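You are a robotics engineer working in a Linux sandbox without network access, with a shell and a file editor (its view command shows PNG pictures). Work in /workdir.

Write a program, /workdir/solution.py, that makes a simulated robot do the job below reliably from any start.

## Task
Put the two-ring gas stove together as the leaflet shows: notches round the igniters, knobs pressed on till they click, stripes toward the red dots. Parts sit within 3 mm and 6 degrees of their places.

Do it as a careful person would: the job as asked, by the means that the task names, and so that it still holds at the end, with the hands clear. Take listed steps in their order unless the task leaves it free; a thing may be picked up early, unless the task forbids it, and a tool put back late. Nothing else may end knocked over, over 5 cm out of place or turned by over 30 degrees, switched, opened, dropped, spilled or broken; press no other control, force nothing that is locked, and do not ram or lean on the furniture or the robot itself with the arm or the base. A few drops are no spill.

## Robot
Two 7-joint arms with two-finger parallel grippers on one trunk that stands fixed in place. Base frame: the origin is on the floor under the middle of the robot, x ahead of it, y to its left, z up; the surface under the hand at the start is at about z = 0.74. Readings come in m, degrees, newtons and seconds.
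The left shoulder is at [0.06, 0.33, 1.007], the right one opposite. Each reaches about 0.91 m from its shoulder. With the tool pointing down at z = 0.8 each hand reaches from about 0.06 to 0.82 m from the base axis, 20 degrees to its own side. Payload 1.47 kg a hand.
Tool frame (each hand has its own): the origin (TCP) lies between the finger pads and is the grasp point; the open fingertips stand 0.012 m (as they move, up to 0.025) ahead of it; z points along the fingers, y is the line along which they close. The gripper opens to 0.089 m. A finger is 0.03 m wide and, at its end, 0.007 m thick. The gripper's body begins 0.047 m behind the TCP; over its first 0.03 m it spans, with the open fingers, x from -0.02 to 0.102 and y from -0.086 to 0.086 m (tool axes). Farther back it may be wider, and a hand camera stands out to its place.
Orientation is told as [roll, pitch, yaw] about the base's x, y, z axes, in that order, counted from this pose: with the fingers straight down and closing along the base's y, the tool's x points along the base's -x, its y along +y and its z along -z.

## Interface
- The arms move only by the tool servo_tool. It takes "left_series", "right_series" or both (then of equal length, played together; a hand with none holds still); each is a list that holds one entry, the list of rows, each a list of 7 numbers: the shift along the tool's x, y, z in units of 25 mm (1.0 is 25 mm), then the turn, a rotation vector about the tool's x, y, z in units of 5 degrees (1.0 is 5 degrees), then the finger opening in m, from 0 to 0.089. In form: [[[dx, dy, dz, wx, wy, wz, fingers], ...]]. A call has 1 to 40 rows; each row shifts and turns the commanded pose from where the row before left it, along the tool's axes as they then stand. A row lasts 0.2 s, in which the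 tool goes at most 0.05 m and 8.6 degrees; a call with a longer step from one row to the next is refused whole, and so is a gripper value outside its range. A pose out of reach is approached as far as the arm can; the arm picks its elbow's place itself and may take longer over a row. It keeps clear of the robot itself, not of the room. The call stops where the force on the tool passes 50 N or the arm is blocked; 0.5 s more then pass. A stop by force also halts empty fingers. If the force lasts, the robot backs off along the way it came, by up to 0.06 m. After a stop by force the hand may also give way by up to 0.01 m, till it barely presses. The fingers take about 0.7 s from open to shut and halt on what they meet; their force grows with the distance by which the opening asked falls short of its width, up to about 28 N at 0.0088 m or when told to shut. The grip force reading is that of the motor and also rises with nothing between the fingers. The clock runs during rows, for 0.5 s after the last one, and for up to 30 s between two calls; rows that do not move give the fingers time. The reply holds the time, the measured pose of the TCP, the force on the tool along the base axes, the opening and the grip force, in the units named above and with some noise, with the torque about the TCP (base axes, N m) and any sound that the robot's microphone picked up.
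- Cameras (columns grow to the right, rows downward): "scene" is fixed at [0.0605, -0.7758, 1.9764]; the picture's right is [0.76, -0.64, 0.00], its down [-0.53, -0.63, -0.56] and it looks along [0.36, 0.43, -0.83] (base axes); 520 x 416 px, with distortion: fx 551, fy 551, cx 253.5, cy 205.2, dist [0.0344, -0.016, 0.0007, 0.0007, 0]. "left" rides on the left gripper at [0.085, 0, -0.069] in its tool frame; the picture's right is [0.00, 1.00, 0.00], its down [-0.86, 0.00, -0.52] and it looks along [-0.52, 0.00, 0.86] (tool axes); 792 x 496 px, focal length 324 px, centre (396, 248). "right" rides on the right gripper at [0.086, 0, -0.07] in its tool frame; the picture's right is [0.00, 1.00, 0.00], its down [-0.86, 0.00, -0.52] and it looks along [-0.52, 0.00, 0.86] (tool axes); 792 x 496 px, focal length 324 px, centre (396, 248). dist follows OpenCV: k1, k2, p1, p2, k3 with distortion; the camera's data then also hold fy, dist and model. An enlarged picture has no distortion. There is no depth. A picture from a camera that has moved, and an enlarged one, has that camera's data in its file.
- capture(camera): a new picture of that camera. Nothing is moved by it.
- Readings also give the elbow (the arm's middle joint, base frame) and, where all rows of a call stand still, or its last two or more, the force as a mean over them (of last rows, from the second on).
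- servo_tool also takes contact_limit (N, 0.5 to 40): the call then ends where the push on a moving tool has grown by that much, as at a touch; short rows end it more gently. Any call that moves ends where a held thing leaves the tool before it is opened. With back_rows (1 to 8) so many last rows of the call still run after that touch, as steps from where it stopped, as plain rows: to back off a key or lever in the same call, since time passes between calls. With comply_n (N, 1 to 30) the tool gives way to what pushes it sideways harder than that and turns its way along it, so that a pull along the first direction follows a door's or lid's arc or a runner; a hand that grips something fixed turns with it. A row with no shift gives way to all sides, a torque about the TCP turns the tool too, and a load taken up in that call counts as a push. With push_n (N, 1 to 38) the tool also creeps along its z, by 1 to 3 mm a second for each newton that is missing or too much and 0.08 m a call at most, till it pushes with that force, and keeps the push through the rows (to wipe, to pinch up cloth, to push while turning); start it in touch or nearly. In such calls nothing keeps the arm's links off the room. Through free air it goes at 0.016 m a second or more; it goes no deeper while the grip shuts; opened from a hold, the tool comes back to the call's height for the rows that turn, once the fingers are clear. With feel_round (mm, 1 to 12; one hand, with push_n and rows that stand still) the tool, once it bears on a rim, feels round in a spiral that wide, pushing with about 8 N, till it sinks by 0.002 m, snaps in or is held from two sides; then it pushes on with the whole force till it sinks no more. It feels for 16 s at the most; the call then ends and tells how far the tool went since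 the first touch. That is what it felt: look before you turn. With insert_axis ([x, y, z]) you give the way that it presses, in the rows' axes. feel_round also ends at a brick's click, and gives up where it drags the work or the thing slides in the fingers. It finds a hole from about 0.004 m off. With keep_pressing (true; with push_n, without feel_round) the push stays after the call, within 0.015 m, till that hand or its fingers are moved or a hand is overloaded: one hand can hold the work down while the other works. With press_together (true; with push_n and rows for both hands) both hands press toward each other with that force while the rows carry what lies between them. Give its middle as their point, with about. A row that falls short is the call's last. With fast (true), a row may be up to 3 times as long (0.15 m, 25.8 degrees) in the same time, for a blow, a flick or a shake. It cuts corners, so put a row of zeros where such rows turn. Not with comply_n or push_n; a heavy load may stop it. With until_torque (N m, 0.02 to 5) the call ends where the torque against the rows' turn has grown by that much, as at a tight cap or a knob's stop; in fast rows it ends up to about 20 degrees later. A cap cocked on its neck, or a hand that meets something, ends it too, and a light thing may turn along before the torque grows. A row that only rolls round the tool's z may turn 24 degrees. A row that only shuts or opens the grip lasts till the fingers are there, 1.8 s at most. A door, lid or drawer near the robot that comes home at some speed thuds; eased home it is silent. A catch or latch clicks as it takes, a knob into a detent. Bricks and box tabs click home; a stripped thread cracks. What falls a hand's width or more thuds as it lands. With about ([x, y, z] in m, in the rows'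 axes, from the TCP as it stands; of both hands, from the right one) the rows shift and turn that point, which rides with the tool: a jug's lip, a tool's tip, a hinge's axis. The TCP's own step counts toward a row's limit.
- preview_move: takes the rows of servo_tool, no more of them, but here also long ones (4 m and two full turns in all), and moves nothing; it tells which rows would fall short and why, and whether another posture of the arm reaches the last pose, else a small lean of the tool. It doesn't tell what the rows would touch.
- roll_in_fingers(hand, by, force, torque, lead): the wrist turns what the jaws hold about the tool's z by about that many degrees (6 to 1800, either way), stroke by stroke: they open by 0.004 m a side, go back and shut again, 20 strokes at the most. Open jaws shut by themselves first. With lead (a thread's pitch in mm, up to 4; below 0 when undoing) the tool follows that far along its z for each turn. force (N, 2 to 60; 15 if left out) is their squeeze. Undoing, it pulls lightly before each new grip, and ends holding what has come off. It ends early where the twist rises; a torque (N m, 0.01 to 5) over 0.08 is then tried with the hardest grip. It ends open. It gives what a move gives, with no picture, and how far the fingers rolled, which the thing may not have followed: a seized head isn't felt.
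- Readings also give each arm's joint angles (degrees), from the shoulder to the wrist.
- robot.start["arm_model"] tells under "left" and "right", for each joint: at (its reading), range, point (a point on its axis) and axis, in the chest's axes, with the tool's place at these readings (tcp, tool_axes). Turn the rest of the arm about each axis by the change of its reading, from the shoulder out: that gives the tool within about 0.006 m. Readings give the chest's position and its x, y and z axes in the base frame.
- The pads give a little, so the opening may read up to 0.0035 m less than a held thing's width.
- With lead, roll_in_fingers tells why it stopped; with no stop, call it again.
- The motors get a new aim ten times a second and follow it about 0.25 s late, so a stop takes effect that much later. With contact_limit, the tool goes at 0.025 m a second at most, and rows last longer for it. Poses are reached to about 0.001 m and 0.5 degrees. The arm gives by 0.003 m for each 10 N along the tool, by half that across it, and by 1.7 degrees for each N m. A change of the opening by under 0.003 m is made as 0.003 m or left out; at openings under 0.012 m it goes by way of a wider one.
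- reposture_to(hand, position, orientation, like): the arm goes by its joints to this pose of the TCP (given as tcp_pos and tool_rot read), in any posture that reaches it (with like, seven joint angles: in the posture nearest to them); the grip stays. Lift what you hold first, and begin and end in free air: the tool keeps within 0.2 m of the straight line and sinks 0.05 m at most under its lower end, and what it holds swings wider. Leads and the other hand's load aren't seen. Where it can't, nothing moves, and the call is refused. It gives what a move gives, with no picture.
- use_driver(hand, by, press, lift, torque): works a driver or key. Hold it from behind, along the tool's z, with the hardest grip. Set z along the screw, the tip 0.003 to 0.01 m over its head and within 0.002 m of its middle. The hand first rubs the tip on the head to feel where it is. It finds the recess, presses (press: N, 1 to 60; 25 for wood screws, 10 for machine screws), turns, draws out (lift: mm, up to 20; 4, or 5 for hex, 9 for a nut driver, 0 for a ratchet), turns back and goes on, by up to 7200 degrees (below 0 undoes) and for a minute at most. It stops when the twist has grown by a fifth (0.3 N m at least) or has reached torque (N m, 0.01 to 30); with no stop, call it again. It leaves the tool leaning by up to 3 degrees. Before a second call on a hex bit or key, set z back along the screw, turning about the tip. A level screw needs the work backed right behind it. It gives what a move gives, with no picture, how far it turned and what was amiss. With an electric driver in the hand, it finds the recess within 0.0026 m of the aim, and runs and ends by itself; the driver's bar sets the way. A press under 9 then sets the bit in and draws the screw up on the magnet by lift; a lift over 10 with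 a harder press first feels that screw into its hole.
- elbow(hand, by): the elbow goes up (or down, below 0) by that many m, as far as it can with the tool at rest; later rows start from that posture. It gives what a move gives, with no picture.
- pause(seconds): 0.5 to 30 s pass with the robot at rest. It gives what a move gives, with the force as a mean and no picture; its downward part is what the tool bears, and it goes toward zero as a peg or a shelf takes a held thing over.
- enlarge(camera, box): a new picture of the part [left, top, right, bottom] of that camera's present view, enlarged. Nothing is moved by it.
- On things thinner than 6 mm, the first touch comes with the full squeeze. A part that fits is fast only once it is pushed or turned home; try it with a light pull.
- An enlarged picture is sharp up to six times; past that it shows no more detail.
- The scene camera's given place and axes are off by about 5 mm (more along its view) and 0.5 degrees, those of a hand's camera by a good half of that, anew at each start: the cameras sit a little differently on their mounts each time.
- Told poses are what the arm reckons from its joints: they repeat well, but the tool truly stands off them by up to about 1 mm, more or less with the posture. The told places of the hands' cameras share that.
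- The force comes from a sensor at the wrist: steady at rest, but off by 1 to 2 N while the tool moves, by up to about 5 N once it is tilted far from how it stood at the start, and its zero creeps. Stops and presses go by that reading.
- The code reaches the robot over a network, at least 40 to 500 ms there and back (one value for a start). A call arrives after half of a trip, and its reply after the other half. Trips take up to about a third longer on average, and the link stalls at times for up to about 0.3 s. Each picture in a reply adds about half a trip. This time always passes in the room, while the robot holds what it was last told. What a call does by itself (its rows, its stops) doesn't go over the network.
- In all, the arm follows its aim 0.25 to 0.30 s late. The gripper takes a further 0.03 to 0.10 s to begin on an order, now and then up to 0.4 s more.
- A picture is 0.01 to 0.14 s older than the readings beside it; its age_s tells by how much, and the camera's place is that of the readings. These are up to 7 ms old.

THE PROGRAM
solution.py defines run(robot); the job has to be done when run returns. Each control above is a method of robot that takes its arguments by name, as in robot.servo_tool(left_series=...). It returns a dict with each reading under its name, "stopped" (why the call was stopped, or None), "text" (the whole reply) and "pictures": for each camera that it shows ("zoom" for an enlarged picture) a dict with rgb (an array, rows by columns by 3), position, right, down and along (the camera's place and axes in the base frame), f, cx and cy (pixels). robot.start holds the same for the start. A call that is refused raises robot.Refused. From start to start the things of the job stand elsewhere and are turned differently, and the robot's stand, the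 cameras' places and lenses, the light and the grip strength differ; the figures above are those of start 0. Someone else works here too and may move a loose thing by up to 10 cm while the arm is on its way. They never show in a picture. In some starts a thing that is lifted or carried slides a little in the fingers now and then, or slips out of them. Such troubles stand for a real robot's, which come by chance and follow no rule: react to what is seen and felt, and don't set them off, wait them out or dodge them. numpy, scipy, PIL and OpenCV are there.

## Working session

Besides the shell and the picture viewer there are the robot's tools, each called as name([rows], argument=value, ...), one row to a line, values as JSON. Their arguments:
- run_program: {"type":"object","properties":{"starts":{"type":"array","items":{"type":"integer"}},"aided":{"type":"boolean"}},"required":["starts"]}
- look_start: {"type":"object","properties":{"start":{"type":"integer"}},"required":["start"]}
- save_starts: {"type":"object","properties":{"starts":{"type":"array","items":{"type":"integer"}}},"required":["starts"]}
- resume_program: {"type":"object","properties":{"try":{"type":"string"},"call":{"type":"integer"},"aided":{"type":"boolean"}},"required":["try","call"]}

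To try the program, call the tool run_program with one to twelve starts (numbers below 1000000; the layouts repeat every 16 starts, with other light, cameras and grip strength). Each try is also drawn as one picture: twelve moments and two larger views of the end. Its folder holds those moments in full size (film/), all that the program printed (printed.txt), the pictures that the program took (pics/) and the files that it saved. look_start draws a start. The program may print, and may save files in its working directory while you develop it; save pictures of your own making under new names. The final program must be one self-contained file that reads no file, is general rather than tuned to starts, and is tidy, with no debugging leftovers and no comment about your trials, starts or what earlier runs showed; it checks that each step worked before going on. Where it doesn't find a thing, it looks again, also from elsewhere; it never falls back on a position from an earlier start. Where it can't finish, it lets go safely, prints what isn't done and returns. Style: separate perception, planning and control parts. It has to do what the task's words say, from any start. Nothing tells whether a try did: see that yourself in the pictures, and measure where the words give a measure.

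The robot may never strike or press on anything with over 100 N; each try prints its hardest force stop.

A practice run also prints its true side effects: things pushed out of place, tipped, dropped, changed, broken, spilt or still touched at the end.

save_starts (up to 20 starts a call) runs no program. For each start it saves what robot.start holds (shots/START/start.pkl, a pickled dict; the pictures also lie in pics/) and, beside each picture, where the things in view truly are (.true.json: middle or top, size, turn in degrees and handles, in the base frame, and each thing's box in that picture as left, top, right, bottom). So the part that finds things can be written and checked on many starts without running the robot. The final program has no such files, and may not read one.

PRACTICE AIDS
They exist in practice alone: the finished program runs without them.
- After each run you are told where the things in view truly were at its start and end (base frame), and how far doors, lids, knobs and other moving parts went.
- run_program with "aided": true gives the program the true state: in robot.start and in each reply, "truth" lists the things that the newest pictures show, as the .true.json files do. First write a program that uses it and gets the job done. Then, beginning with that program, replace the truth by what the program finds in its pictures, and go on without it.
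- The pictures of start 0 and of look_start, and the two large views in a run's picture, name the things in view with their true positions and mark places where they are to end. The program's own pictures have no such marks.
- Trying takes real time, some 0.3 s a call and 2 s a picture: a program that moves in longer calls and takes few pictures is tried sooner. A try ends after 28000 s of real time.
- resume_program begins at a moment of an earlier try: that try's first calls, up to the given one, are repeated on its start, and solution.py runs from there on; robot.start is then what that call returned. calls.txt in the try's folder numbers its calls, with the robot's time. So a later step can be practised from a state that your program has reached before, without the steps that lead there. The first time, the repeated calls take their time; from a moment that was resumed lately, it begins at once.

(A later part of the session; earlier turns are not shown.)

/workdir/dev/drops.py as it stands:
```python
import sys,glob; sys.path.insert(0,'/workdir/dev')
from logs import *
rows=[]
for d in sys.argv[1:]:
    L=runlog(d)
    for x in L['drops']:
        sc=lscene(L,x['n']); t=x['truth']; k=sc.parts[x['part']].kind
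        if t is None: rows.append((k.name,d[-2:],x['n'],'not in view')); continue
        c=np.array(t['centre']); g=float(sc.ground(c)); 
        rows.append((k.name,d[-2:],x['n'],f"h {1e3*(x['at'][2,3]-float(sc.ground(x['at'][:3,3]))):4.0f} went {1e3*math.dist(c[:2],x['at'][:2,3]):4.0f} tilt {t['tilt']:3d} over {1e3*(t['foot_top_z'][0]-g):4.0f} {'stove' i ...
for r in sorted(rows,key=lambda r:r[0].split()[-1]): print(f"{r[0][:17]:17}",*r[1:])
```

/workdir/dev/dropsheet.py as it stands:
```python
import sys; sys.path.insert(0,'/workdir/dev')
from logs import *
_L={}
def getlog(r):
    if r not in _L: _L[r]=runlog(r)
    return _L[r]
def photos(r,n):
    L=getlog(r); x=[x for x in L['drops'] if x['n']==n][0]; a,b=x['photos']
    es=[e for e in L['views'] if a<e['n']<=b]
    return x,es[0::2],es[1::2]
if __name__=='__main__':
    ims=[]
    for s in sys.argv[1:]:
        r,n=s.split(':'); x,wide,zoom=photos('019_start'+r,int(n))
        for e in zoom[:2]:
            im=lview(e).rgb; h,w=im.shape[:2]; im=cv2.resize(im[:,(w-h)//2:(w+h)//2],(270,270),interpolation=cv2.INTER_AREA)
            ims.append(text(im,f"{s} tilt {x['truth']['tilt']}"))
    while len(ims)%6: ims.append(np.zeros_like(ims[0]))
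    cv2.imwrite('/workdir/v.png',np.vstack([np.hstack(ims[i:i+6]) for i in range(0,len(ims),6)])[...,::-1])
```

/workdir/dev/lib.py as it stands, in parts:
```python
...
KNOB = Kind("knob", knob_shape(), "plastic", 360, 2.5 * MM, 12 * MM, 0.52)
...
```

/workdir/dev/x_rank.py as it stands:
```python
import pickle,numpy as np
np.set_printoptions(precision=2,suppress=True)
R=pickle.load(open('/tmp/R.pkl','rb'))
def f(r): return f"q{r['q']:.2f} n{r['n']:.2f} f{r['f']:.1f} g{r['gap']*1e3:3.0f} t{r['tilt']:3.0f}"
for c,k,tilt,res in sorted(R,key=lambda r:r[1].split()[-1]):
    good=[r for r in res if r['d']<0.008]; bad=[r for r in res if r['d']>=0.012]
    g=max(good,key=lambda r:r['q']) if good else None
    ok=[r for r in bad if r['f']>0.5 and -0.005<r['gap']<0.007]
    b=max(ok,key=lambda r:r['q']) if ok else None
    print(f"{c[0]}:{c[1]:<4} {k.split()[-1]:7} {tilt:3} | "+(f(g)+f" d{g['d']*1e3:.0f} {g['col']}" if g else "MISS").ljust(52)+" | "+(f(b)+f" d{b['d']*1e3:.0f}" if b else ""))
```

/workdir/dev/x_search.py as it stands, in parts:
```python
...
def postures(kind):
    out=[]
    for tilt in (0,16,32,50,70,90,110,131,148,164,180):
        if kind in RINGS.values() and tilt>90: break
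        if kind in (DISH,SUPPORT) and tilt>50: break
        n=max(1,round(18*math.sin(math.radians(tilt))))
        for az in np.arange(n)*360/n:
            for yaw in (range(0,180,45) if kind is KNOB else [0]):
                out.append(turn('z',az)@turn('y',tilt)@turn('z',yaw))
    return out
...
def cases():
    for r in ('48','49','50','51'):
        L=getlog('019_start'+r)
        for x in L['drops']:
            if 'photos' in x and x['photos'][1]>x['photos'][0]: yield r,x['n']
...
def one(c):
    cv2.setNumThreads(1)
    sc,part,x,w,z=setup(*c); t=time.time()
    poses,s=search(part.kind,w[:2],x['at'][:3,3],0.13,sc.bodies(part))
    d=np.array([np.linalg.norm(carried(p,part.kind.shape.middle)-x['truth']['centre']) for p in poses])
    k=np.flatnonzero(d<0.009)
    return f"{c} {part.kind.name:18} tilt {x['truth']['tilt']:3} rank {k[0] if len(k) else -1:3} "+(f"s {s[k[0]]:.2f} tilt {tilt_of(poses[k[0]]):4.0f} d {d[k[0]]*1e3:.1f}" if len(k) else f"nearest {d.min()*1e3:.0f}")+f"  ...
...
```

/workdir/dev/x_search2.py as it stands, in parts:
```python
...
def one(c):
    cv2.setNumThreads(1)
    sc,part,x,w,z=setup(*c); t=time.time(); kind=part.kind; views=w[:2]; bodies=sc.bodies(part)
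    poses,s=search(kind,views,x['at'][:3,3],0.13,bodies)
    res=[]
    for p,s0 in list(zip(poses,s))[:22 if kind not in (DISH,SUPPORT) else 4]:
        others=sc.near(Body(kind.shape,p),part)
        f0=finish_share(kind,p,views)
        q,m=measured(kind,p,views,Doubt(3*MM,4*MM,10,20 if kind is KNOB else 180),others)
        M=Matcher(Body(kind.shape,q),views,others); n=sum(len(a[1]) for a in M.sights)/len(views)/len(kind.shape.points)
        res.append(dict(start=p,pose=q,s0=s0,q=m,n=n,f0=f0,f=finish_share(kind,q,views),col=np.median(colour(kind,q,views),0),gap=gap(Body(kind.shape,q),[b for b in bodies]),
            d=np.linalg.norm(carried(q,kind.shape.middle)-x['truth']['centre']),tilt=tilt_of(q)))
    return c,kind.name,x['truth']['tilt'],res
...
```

run_program(starts=[52,53,54,55,56], aided=true)

```text
start 52: the program ran to its end; ended at 1384 s after 929 calls; force stops 0; side effects: none; picture: runs/020_start52/film.png
truly, at the start (base frame, m): two-ring gas stove middle [0.495, -0.03, 0.778], turned -180.0 degrees; drip dish middle [0.395, 0.469, 0.755], turned 50.0 degrees; large burner head middle [0.488, 0.308, 0.757], turned -88.0 degrees; large flame ring middle [0.563, 0.27, 0.754], turned -95.0 degrees; large burner lid middle [0.55, 0.166, 0.744], turned 56.0 degrees; round pan support middle [0.615, 0.498, 0.769], turned 143.0 degrees; drip dish middle [0.407, -0.428, 0.755], turned 83.0 degrees; small burner head middle [0.494, -0.277, 0.757], turned 66.0 degrees; small flame ring middle [0.558, -0.251, 0.754], turned -86.0 degrees; small burner lid middle [0.62, -0.308, 0.753], turned -21.0 degrees; round pan support middle [0.615, -0.465, 0.77], turned -84.0 degrees; stove knob middle [0.307, 0.315, 0.753], turned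 148.0 degrees; stove knob middle [0.358, -0.256, 0.762], turned 63.0 degrees; grey drying board middle [0.517, -0.332, 0.744], turned -86.0 degrees
truly, at the end (base frame, m): two-ring gas stove middle [0.495, -0.031, 0.778], turned -180.0 degrees; drip dish middle [0.402, -0.05, 0.802], turned -26.0 degrees; large burner head middle [0.589, -0.049, 0.808], turned 180.0 degrees; large flame ring middle [0.582, 0.077, 0.801], turned 178.0 degrees; large burner lid middle [0.491, 0.045, 0.8], turned 49.0 degrees; round pan support middle [0.588, -0.047, 0.819], turned 0.0 degrees; drip dish middle [0.589, -0.048, 0.802], turned 116.0 degrees; small burner head middle [0.438, -0.19, 0.748], turned -144.0 degrees; small flame ring middle [0.41, -0.093, 0.811], turned -43.0 degrees; small burner lid middle [0.409, -0.088, 0.816], turned 42.0 degrees; round pan support middle [0.402, -0.05, 0.819], turned 0.0 degrees; stove knob middle [0.402, 0.073, 0.812], turned 180.0 degrees; stove knob middle [0.504, -0.041, 0.809], turned 21.0 degrees; grey drying board middle [0.517, -0.332, 0.744], turned -86.0 degrees; grey drying board middle [0.522, 0.352, 0.744], turned -95.0 degrees
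[1383.5] Not done: large flame ring.

start 53: the program ran to its end; ended at 1306 s after 844 calls; force stops 0; side effects: none; picture: runs/020_start53/film.png
truly, at the start (base frame, m): two-ring gas stove middle [0.626, 0.1, 0.778], turned -90.0 degrees; drip dish middle [0.441, 0.503, 0.755], turned 117.0 degrees; large burner head middle [0.557, 0.355, 0.757], turned -123.0 degrees; large flame ring middle [0.638, 0.358, 0.754], turned -88.0 degrees; large burner lid middle [0.809, 0.432, 0.744], turned -90.0 degrees; round pan support middle [0.655, 0.578, 0.77], turned -39.0 degrees; drip dish middle [0.521, -0.35, 0.755], turned 179.0 degrees; small burner head middle [0.549, -0.193, 0.757], turned -107.0 degrees; small flame ring middle [0.635, -0.176, 0.754], turned 96.0 degrees; small burner lid middle [0.422, -0.216, 0.751], turned 91.0 degrees; round pan support middle [0.708, -0.342, 0.771], turned -34.0 degrees; stove knob middle [0.707, 0.33, 0.762], turned -111.0 degrees; stove knob middle [0.431, -0.144, 0.762], turned 180.0 degrees; grey drying board middle [0.588, 0.434, 0.744], turned -88.0 degrees; grey drying board middle [0.594, -0.231, 0.744], turned -90.0 degrees
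truly, at the end (base frame, m): two-ring gas stove middle [0.626, 0.1, 0.778], turned -90.0 degrees; drip dish middle [0.645, 0.192, 0.802], turned 91.0 degrees; large burner head middle [0.645, 0.193, 0.808], turned -90.0 degrees; large flame ring middle [0.645, 0.193, 0.817], turned -174.0 degrees; large burner lid middle [0.646, 0.193, 0.823], turned -114.0 degrees; round pan support middle [0.646, 0.191, 0.819], turned -180.0 degrees; drip dish middle [0.646, 0.008, 0.802], turned -151.0 degrees; small burner head middle [0.645, 0.008, 0.808], turned -91.0 degrees; small flame ring middle [0.645, 0.009, 0.817], turned 91.0 degrees; small burner lid middle [0.616, -0.142, 0.753], turned -78.0 degrees; round pan support middle [0.645, 0.008, 0.819], turned 0.0 degrees; stove knob middle [0.544, 0.179, 0.809], turned 99.0 degrees; stove knob middle [0.436, 0.112, 0.753], turned 172.0 degrees; grey drying board middle [0.588, 0.434, 0.744], turned -88.0 degrees; grey drying board middle [0.594, -0.231, 0.744], turned -90.0 degrees
[1305.4] The stove is together.

start 54: the program ran to its end; ended at 856 s after 469 calls; force stops 0; side effects: stove crown l is still touched; picture: runs/020_start54/film.png
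truly, at the start (base frame, m): two-ring gas stove middle [0.677, 0.1, 0.778], turned -90.0 degrees; drip dish middle [0.573, 0.484, 0.755], turned -90.0 degrees; large burner head middle [0.632, 0.354, 0.757], turned -125.0 degrees; large flame ring middle [0.714, 0.353, 0.754], turned -90.0 degrees; large burner lid middle [0.456, 0.207, 0.744], turned -142.0 degrees; round pan support middle [0.729, 0.518, 0.772], turned 3.0 degrees; drip dish middle [0.589, -0.351, 0.755], turned -42.0 degrees; small burner head middle [0.637, -0.2, 0.757], turned -169.0 degrees; small flame ring middle [0.716, -0.159, 0.754], turned -90.0 degrees; small burner lid middle [0.794, -0.159, 0.753], turned -90.0 degrees; round pan support middle [0.819, -0.329, 0.77], turned 77.0 degrees; stove knob middle [0.487, 0.381, 0.758], turned 37.0 degrees; stove knob middle [0.476, -0.035, 0.753], turned 43.0 degrees
truly, at the end (base frame, m): two-ring gas stove middle [0.677, 0.1, 0.778], turned -90.0 degrees; drip dish middle [0.618, 0.32, 0.792], turned -111.0 degrees; large burner head middle [0.632, 0.354, 0.757], turned -125.0 degrees; large flame ring middle [0.653, 0.2, 0.843], turned -132.0 degrees; large burner lid middle [0.456, 0.207, 0.744], turned -142.0 degrees; round pan support middle [0.729, 0.518, 0.772], turned 3.0 degrees; drip dish middle [0.609, 0.096, 0.802], turned 18.0 degrees; small burner head middle [0.659, -0.123, 0.757], turned 145.0 degrees; small flame ring middle [0.716, -0.159, 0.754], turned -90.0 degrees; small burner lid middle [0.794, -0.159, 0.753], turned -90.0 degrees; round pan support middle [0.819, -0.329, 0.77], turned 77.0 degrees; stove knob middle [0.487, 0.381, 0.758], turned 37.0 degrees; stove knob middle [0.476, -0.035, 0.753], turned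 43.0 degrees; grey drying board middle [0.667, 0.432, 0.744], turned -90.0 degrees; stove leaflet middle [1.022, 0.141, 0.873], turned -84.0 degrees
[ 855.4] 1759, in _try
    return _try0(self, part)
  File "solution.py", line 1612, in fit
    place = self.seat(arm, part)
  File "solution.py", line 1730, in f
    r = f0(*a, **k)
  File "solution.py", line 1558, in seat
    place = self.scene.sighted_place(part, place, arm.enlarge, arm.held)
  File "solution.py", line 1730, in f
    r = f0(*a, **k)
  File "solution.py", line 821, in sighted_place
    body = Body(body.shape, level((*body.pose[:2, 3], self.stove[2, 3] + height), yaw_of(body.pose)))
                                    ~~~~~~~~~^^^^^^^
TypeError: 'NoneType' object is not subscriptable

start 55: the program ran to its end; ended at 1778 s after 991 calls; force stops 0; side effects: none; picture: runs/020_start55/film.png
truly, at the start (base frame, m): two-ring gas stove middle [0.673, -0.047, 0.778], turned -89.0 degrees; drip dish middle [0.573, 0.362, 0.755], turned -97.0 degrees; large burner head middle [0.607, 0.224, 0.757], turned -128.0 degrees; large flame ring middle [0.689, 0.22, 0.754], turned -93.0 degrees; large burner lid middle [0.767, 0.216, 0.753], turned -93.0 degrees; round pan support middle [0.738, 0.365, 0.772], turned 74.0 degrees; drip dish middle [0.526, -0.515, 0.754], turned -93.0 degrees; small burner head middle [0.646, -0.343, 0.757], turned -159.0 degrees; small flame ring middle [0.707, -0.306, 0.754], turned -91.0 degrees; small burner lid middle [0.484, -0.185, 0.744], turned 177.0 degrees; round pan support middle [0.833, -0.423, 0.771], turned -27.0 degrees; stove knob middle [0.468, 0.322, 0.758], turned 34.0 degrees; stove knob middle [0.479, 0.042, 0.753], turned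 -32.0 degrees; grey drying board middle [0.646, 0.3, 0.744], turned -93.0 degrees; grey drying board middle [0.659, -0.383, 0.744], turned -91.0 degrees
truly, at the end (base frame, m): two-ring gas stove middle [0.673, -0.047, 0.778], turned -89.0 degrees; drip dish middle [0.554, 0.357, 0.755], turned -101.0 degrees; large burner head middle [0.69, 0.046, 0.808], turned -88.0 degrees; large flame ring middle [0.638, 0.067, 0.801], turned -50.0 degrees; large burner lid middle [0.661, 0.095, 0.807], turned -135.0 degrees; round pan support middle [0.706, 0.248, 0.772], turned 45.0 degrees; drip dish middle [0.694, -0.139, 0.802], turned -48.0 degrees; small burner head middle [0.694, -0.139, 0.808], turned -88.0 degrees; small flame ring middle [0.66, -0.152, 0.812], turned -80.0 degrees; small burner lid middle [0.516, -0.177, 0.744], turned 161.0 degrees; round pan support middle [0.694, -0.14, 0.819], turned 1.0 degrees; stove knob middle [0.465, 0.153, 0.753], turned -96.0 degrees; stove knob middle [0.571, -0.142, 0.812], turned -89.0 degrees
[1778.2] Not done: drip dish of the large burner.

start 56: the program ran to its end; ended at 1638 s after 1096 calls; force stops 0; side effects: none; picture: runs/020_start56/film.png
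truly, at the start (base frame, m): two-ring gas stove middle [0.668, 0.1, 0.778], turned -91.0 degrees; drip dish middle [0.557, 0.58, 0.753], turned -33.0 degrees; large burner head middle [0.605, 0.427, 0.757], turned 120.0 degrees; large flame ring middle [0.707, 0.402, 0.754], turned -76.0 degrees; large burner lid middle [0.781, 0.357, 0.753], turned -90.0 degrees; round pan support middle [0.824, 0.535, 0.769], turned 156.0 degrees; drip dish middle [0.573, -0.345, 0.755], turned -144.0 degrees; small burner head middle [0.632, -0.158, 0.757], turned -56.0 degrees; small flame ring middle [0.707, -0.212, 0.754], turned 82.0 degrees; small burner lid middle [0.555, -0.173, 0.753], turned 135.0 degrees; round pan support middle [0.823, -0.217, 0.772], turned 16.0 degrees; stove knob middle [0.512, 0.39, 0.762], turned -88.0 degrees; stove knob middle [0.487, -0.188, 0.758], turned -98.0 degrees; grey drying board middle [0.657, 0.436, 0.744], turned -90.0 degrees; grey drying board middle [0.665, -0.236, 0.744], turned -91.0 degrees
truly, at the end (base frame, m): two-ring gas stove middle [0.668, 0.1, 0.778], turned -91.0 degrees; drip dish middle [0.688, 0.192, 0.802], turned -70.0 degrees; large burner head middle [0.688, 0.193, 0.808], turned -90.0 degrees; large flame ring middle [0.688, 0.193, 0.817], turned 164.0 degrees; large burner lid middle [0.753, 0.309, 0.752], turned 91.0 degrees; round pan support middle [0.689, 0.193, 0.819], turned 90.0 degrees; drip dish middle [0.686, 0.007, 0.802], turned -131.0 degrees; small burner head middle [0.685, 0.007, 0.808], turned -91.0 degrees; small flame ring middle [0.685, 0.007, 0.817], turned 89.0 degrees; small burner lid middle [0.637, -0.035, 0.809], turned 119.0 degrees; round pan support middle [0.623,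 -0.192, 0.772], turned 45.0 degrees; stove knob middle [0.459, 0.371, 0.753], turned -130.0 degrees; stove knob middle [0.223, 0.041, 0.059], turned -171.0 degrees
[1637.5] The stove is together.
```

```bash
cd /workdir && python3 dev/drops.py 020_start52 020_start53 020_start54 020_start55 020_start56 | grep -v -E "tilt +[0-4] over +-?[0-2] " | cut -c1-75; python3 dev/drops.py 020_start5{2,3,4,5,6} | awk '{print $(NF>12?2:1)}' | wc -l;  python3 dev/drops.py 020_start5{2,3,4,5,6} | grep -c knob
```

```text
drip dish         54 79 h   81 went   26 tilt  21 over   10 table P
drip dish         56 79 h   70 went   17 tilt  10 over   -1 table P
large burner head 52 183 h   77 went   21 tilt  13 over   -2 table P
small burner head 52 242 h   27 went   54 tilt 180 over   -0 table P
small burner head 53 283 h   48 went   19 tilt  18 over   -2 stove P
small burner head 54 384 h   27 went   34 tilt 180 over    0 table P
large burner head 55 229 h   28 went   28 tilt  15 over   -2 stove P
large burner head 56 198 h   40 went   20 tilt  19 over   -1 stove P
small burner head 56 284 h   28 went   45 tilt  26 over   -4 stove P
small burner head 56 322 h   52 went    7 tilt  21 over    3 stove P
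knob              52 820 h   88 went   59 tilt 131 over  -10 stove P
knob              53 759 h   74 went   38 tilt 131 over   -9 stove P
knob              53 826 h   24 went  155 tilt 131 over   -9 table P
knob              55 905 h   19 went   89 tilt 180 over    0 table P
knob              56 999 h   83 went  132 tilt 131 over   -9 table P
knob              56 1032 h   28 went  330 tilt   0 over -694 table 
large burner lid  52 451 h   65 went   20 tilt  13 over   -4 stove P
small burner lid  52 579 h   49 went  170 tilt  16 over   -2 table P
small burner lid  52 615 h   45 went    6 tilt  26 over    3 stove P
small burner lid  53 651 h   36 went   56 tilt 180 over    0 table P
large burner lid  55 611 h   62 went   18 tilt  13 over   -1 stove P
large burner lid  56 576 h   37 went   41 tilt 160 over   -2 table P
small burner lid  56 680 h   47 went   35 tilt  25 over   -2 stove P
large flame ring  52 295 h   35 went   93 tilt 167 over   -2 table P
small flame ring  52 328 h   40 went   17 tilt  26 over   -2 stove P
large flame ring  53 387 h   35 went   16 tilt  17 over   -3 stove P
small flame ring  53 450 h   40 went   30 tilt   5 over   12 stove P
small flame ring  53 484 h   40 went   32 tilt   5 over   13 stove P
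large flame ring  54 437 h   39 went   16 tilt   6 over   -1 stove P
large flame ring  55 394 h   40 went   25 tilt  20 over   -2 stove P
large flame ring  55 470 h   42 went    3 tilt  23 over   -2 stove P
small flame ring  55 503 h   40 went   32 tilt  31 over   -1 stove P
small flame ring  56 517 h   40 went   34 tilt   5 over   13 stove P
pan support       52 704 h   76 went  250 tilt   6 over   -2 table P
pan support       55 716 h   34 went   56 tilt  30 over   -8 table P
pan support       56 713 h   77 went   27 tilt   8 over   -3 table P
67
12
```

```bash
cd /workdir/dev && python3 - <<'E'
import re
s=open('x_search.py').read()
s=s.replace("for r in ('48','49','50','51'):","for r in ('52','53','54','55','56'):").replace("'019_start'","'020_start'").replace("w[:2],x['at'][:3,3],0.13","w,x['fell_from'][:3,3],0.15")
s=s.replace("for tilt in (0,16,32,50,70,90,110,131,148,164,180):","for tilt in (0,16,32,90,131,148,164,180):\n        if tilt==131 and kind is not KNOB: continue")
open('x_search.py','w').write(s)
s=open('x_search2.py').read()
s=s.replace("views=w[:2]","views=w").replace("x['at'][:3,3],0.13","x['fell_from'][:3,3],0.15").replace("res.append(dict(","res.append(dict(rank=len(res),")
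open('x_search2.py','w').write(s)
s=open('x_rank.py').read()
s=s.replace('''return f"q{''','''return f"r{r['rank']:<2} q{''').replace("ljust(52)","ljust(56)")
open('x_rank.py','w').write(s)
E
time OMP_NUM_THREADS=1 timeout 570 python3 x_search2.py; python3 x_rank.py
```

```text
52:80   dish      0 | r0  q0.85 n0.95 f1.0 g  1 t  0 d1 [0.88 0.01]            | r1  q0.38 n0.48 f0.6 g -4 t  6 d186
54:79   dish     21 | r0  q0.76 n0.89 f1.0 g -0 t 21 d1 [ 0.57 -0.04]          | 
56:79   dish     10 | r0  q0.95 n0.96 f1.0 g -0 t 10 d1 [ 0.65 -0.03]          | r3  q0.17 n0.74 f1.0 g -4 t 34 d46
52:183  head     13 | r0  q1.06 n0.79 f1.0 g -1 t 11 d1 [ 0.68 -0.06]          | r19 q0.96 n0.30 f1.0 g -4 t 48 d160
52:242  head    180 | r1  q0.94 n0.39 f0.8 g -0 t179 d1 [0.86 0.02]            | r5  q0.84 n0.24 f1.0 g -4 t157 d190
53:283  head     18 | r0  q1.01 n0.81 f1.0 g -1 t 18 d1 [ 0.7  -0.02]          | r11 q0.96 n0.38 f0.5 g  7 t135 d227
54:384  head    180 | r0  q0.82 n0.39 f1.0 g  0 t178 d2 [ 1.03 -0.03]          | r3  q0.43 n0.81 f0.7 g -2 t  3 d63
55:229  head     15 | r0  q1.05 n0.79 f1.0 g -1 t 15 d1 [0.7  0.06]            | r12 q0.71 n0.44 f0.8 g -4 t120 d153
55:287  head      0 | r0  q1.00 n0.81 f0.9 g  1 t  1 d1 [0.78 0.01]            | r19 q1.00 n0.25 f0.5 g  1 t 41 d213
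56:198  head     19 | r0  q1.07 n0.81 f1.0 g -1 t 19 d0 [ 0.55 -0.04]          | r10 q0.49 n0.44 f1.0 g -2 t139 d64
56:284  head     26 | r0  q1.04 n0.82 f1.0 g -1 t 25 d1 [ 0.81 -0.05]          | r5  q0.79 n0.36 f0.8 g -5 t 48 d190
56:322  head     21 | r0  q0.91 n0.80 f1.0 g -0 t 21 d1 [0.64 0.03]            | r3  q0.58 n0.35 f0.6 g  1 t 54 d204
52:820  knob    131 | r0  q0.98 n0.57 f0.8 g -1 t131 d1 [0.26 0.05]            | 
52:853  knob      0 | r7  q0.99 n0.70 f1.0 g -0 t  0 d0 [ 0.2  -0.06]          | r4  q0.69 n0.52 f0.9 g  1 t133 d200
52:885  knob      0 | r4  q1.07 n0.70 f0.8 g -0 t  1 d1 [ 0.25 -0.  ]          | r20 q0.56 n0.61 f0.8 g -1 t101 d148
53:759  knob    131 | r1  q0.98 n0.58 f0.9 g -0 t132 d1 [0.33 0.  ]            | r15 q0.64 n0.46 f0.5 g -3 t150 d90
53:792  knob      0 | r6  q0.84 n0.71 f0.8 g  0 t  0 d1 [ 0.22 -0.01]          | r1  q0.76 n0.20 f0.7 g -3 t147 d179
53:826  knob    131 | r0  q0.98 n0.49 f1.0 g -0 t130 d2 [ 0.18 -0.02]          | r7  q0.69 n0.39 f0.6 g -4 t143 d202
55:905  knob    180 | r0  q1.00 n0.51 f0.8 g  0 t178 d1 [0.23 0.08]            | r19 q0.65 n0.64 f0.5 g -0 t111 d101
56:999  knob    131 | MISS                                                     | r2  q0.75 n0.20 f0.5 g -5 t160 d266
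52:451  lid      13 | r0  q0.84 n0.39 f0.8 g -1 t 14 d1 [ 0.26 -0.06]          | 
52:579  lid      16 | r2  q0.84 n0.39 f0.9 g -0 t 16 d1 [0.21 0.03]            | r8  q0.52 n0.31 f0.6 g  1 t 37 d170
52:615  lid      26 | r2  q0.67 n0.40 f0.8 g -3 t 21 d3 [0.25 0.03]            | 
53:563  lid       0 | r0  q1.01 n0.39 f1.0 g -0 t  0 d1 [0.21 0.  ]            | r7  q0.51 n0.39 f0.6 g -3 t175 d296
53:651  lid     180 | r0  q0.77 n0.86 f0.6 g -2 t177 d2 [ 0.43 -0.06]          | 
55:579  lid       4 | r0  q0.81 n0.36 f0.8 g  0 t  3 d2 [0.25 0.08]            | r10 q0.76 n0.50 f0.7 g -2 t 63 d73
55:611  lid      13 | r0  q0.82 n0.39 f0.9 g -2 t 13 d2 [0.19 0.08]            | r2  q0.48 n0.64 f0.7 g -1 t 68 d68
55:657  lid       0 | r0  q0.52 n0.40 f0.5 g -0 t  4 d0 [0.45 0.05]            | r3  q0.46 n0.39 f0.6 g -1 t 39 d226
56:576  lid     160 | MISS                                                     | r0  q0.53 n0.48 f0.6 g -3 t179 d146
56:680  lid      25 | r0  q0.89 n0.40 f0.9 g -2 t 26 d1 [ 0.27 -0.06]          | r6  q0.73 n0.48 f0.6 g  2 t107 d102
52:295  ring    167 | r0  q0.91 n0.79 f1.0 g -0 t 14 d1 [0.39 0.54]            | r10 q0.57 n0.40 f0.6 g  6 t 41 d284
52:328  ring     26 | r0  q0.76 n0.76 f0.9 g -0 t 26 d1 [0.39 0.51]            | r21 q0.62 n0.44 f0.6 g  0 t 53 d160
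53:387  ring     17 | r2  q0.83 n0.76 f1.0 g -1 t 18 d0 [0.41 0.52]            | r0  q0.94 n0.28 f0.6 g  2 t 45 d190
53:450  ring      5 | r0  q0.95 n0.80 f1.0 g -1 t  5 d0 [0.61 0.52]            | r2  q0.85 n0.40 f0.6 g -2 t 44 d161
53:484  ring      5 | r0  q0.98 n0.79 f1.0 g -1 t  5 d1 [0.59 0.48]            | r3  q0.85 n0.40 f0.6 g -2 t 44 d166
54:437  ring      6 | r0  q0.85 n0.79 f0.9 g -1 t  6 d1 [0.4  0.45]            | 
55:394  ring     20 | r0  q0.91 n0.79 f1.0 g -1 t 21 d1 [0.38 0.61]            | r1  q0.73 n0.51 f0.8 g -2 t119 d95
55:470  ring     23 | r0  q0.87 n0.79 f1.0 g -1 t 24 d1 [0.38 0.6 ]            | r1  q0.73 n0.51 f0.8 g -1 t119 d108
55:503  ring     31 | r0  q0.79 n0.75 f1.0 g  0 t 31 d1 [0.38 0.47]            | r14 q0.41 n0.57 f0.7 g  1 t 41 d169
56:517  ring      5 | r0  q0.96 n0.78 f0.9 g -1 t  5 d1 [0.62 0.49]            | r3  q0.73 n0.36 f0.5 g -3 t 73 d162
52:704  support   6 | MISS                                                     | r0  q0.97 n0.68 f0.9 g -0 t  8 d240
55:716  support  30 | r0  q0.91 n0.65 f0.9 g  1 t 30 d1 [0.2 0.1]              | 
56:713  support   8 | r0  q1.08 n0.67 f0.9 g -0 t  8 d1 [ 0.22 -0.04]          | 
real	3m27.165s
user	6m36.199s
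sys	0m2.716s
```

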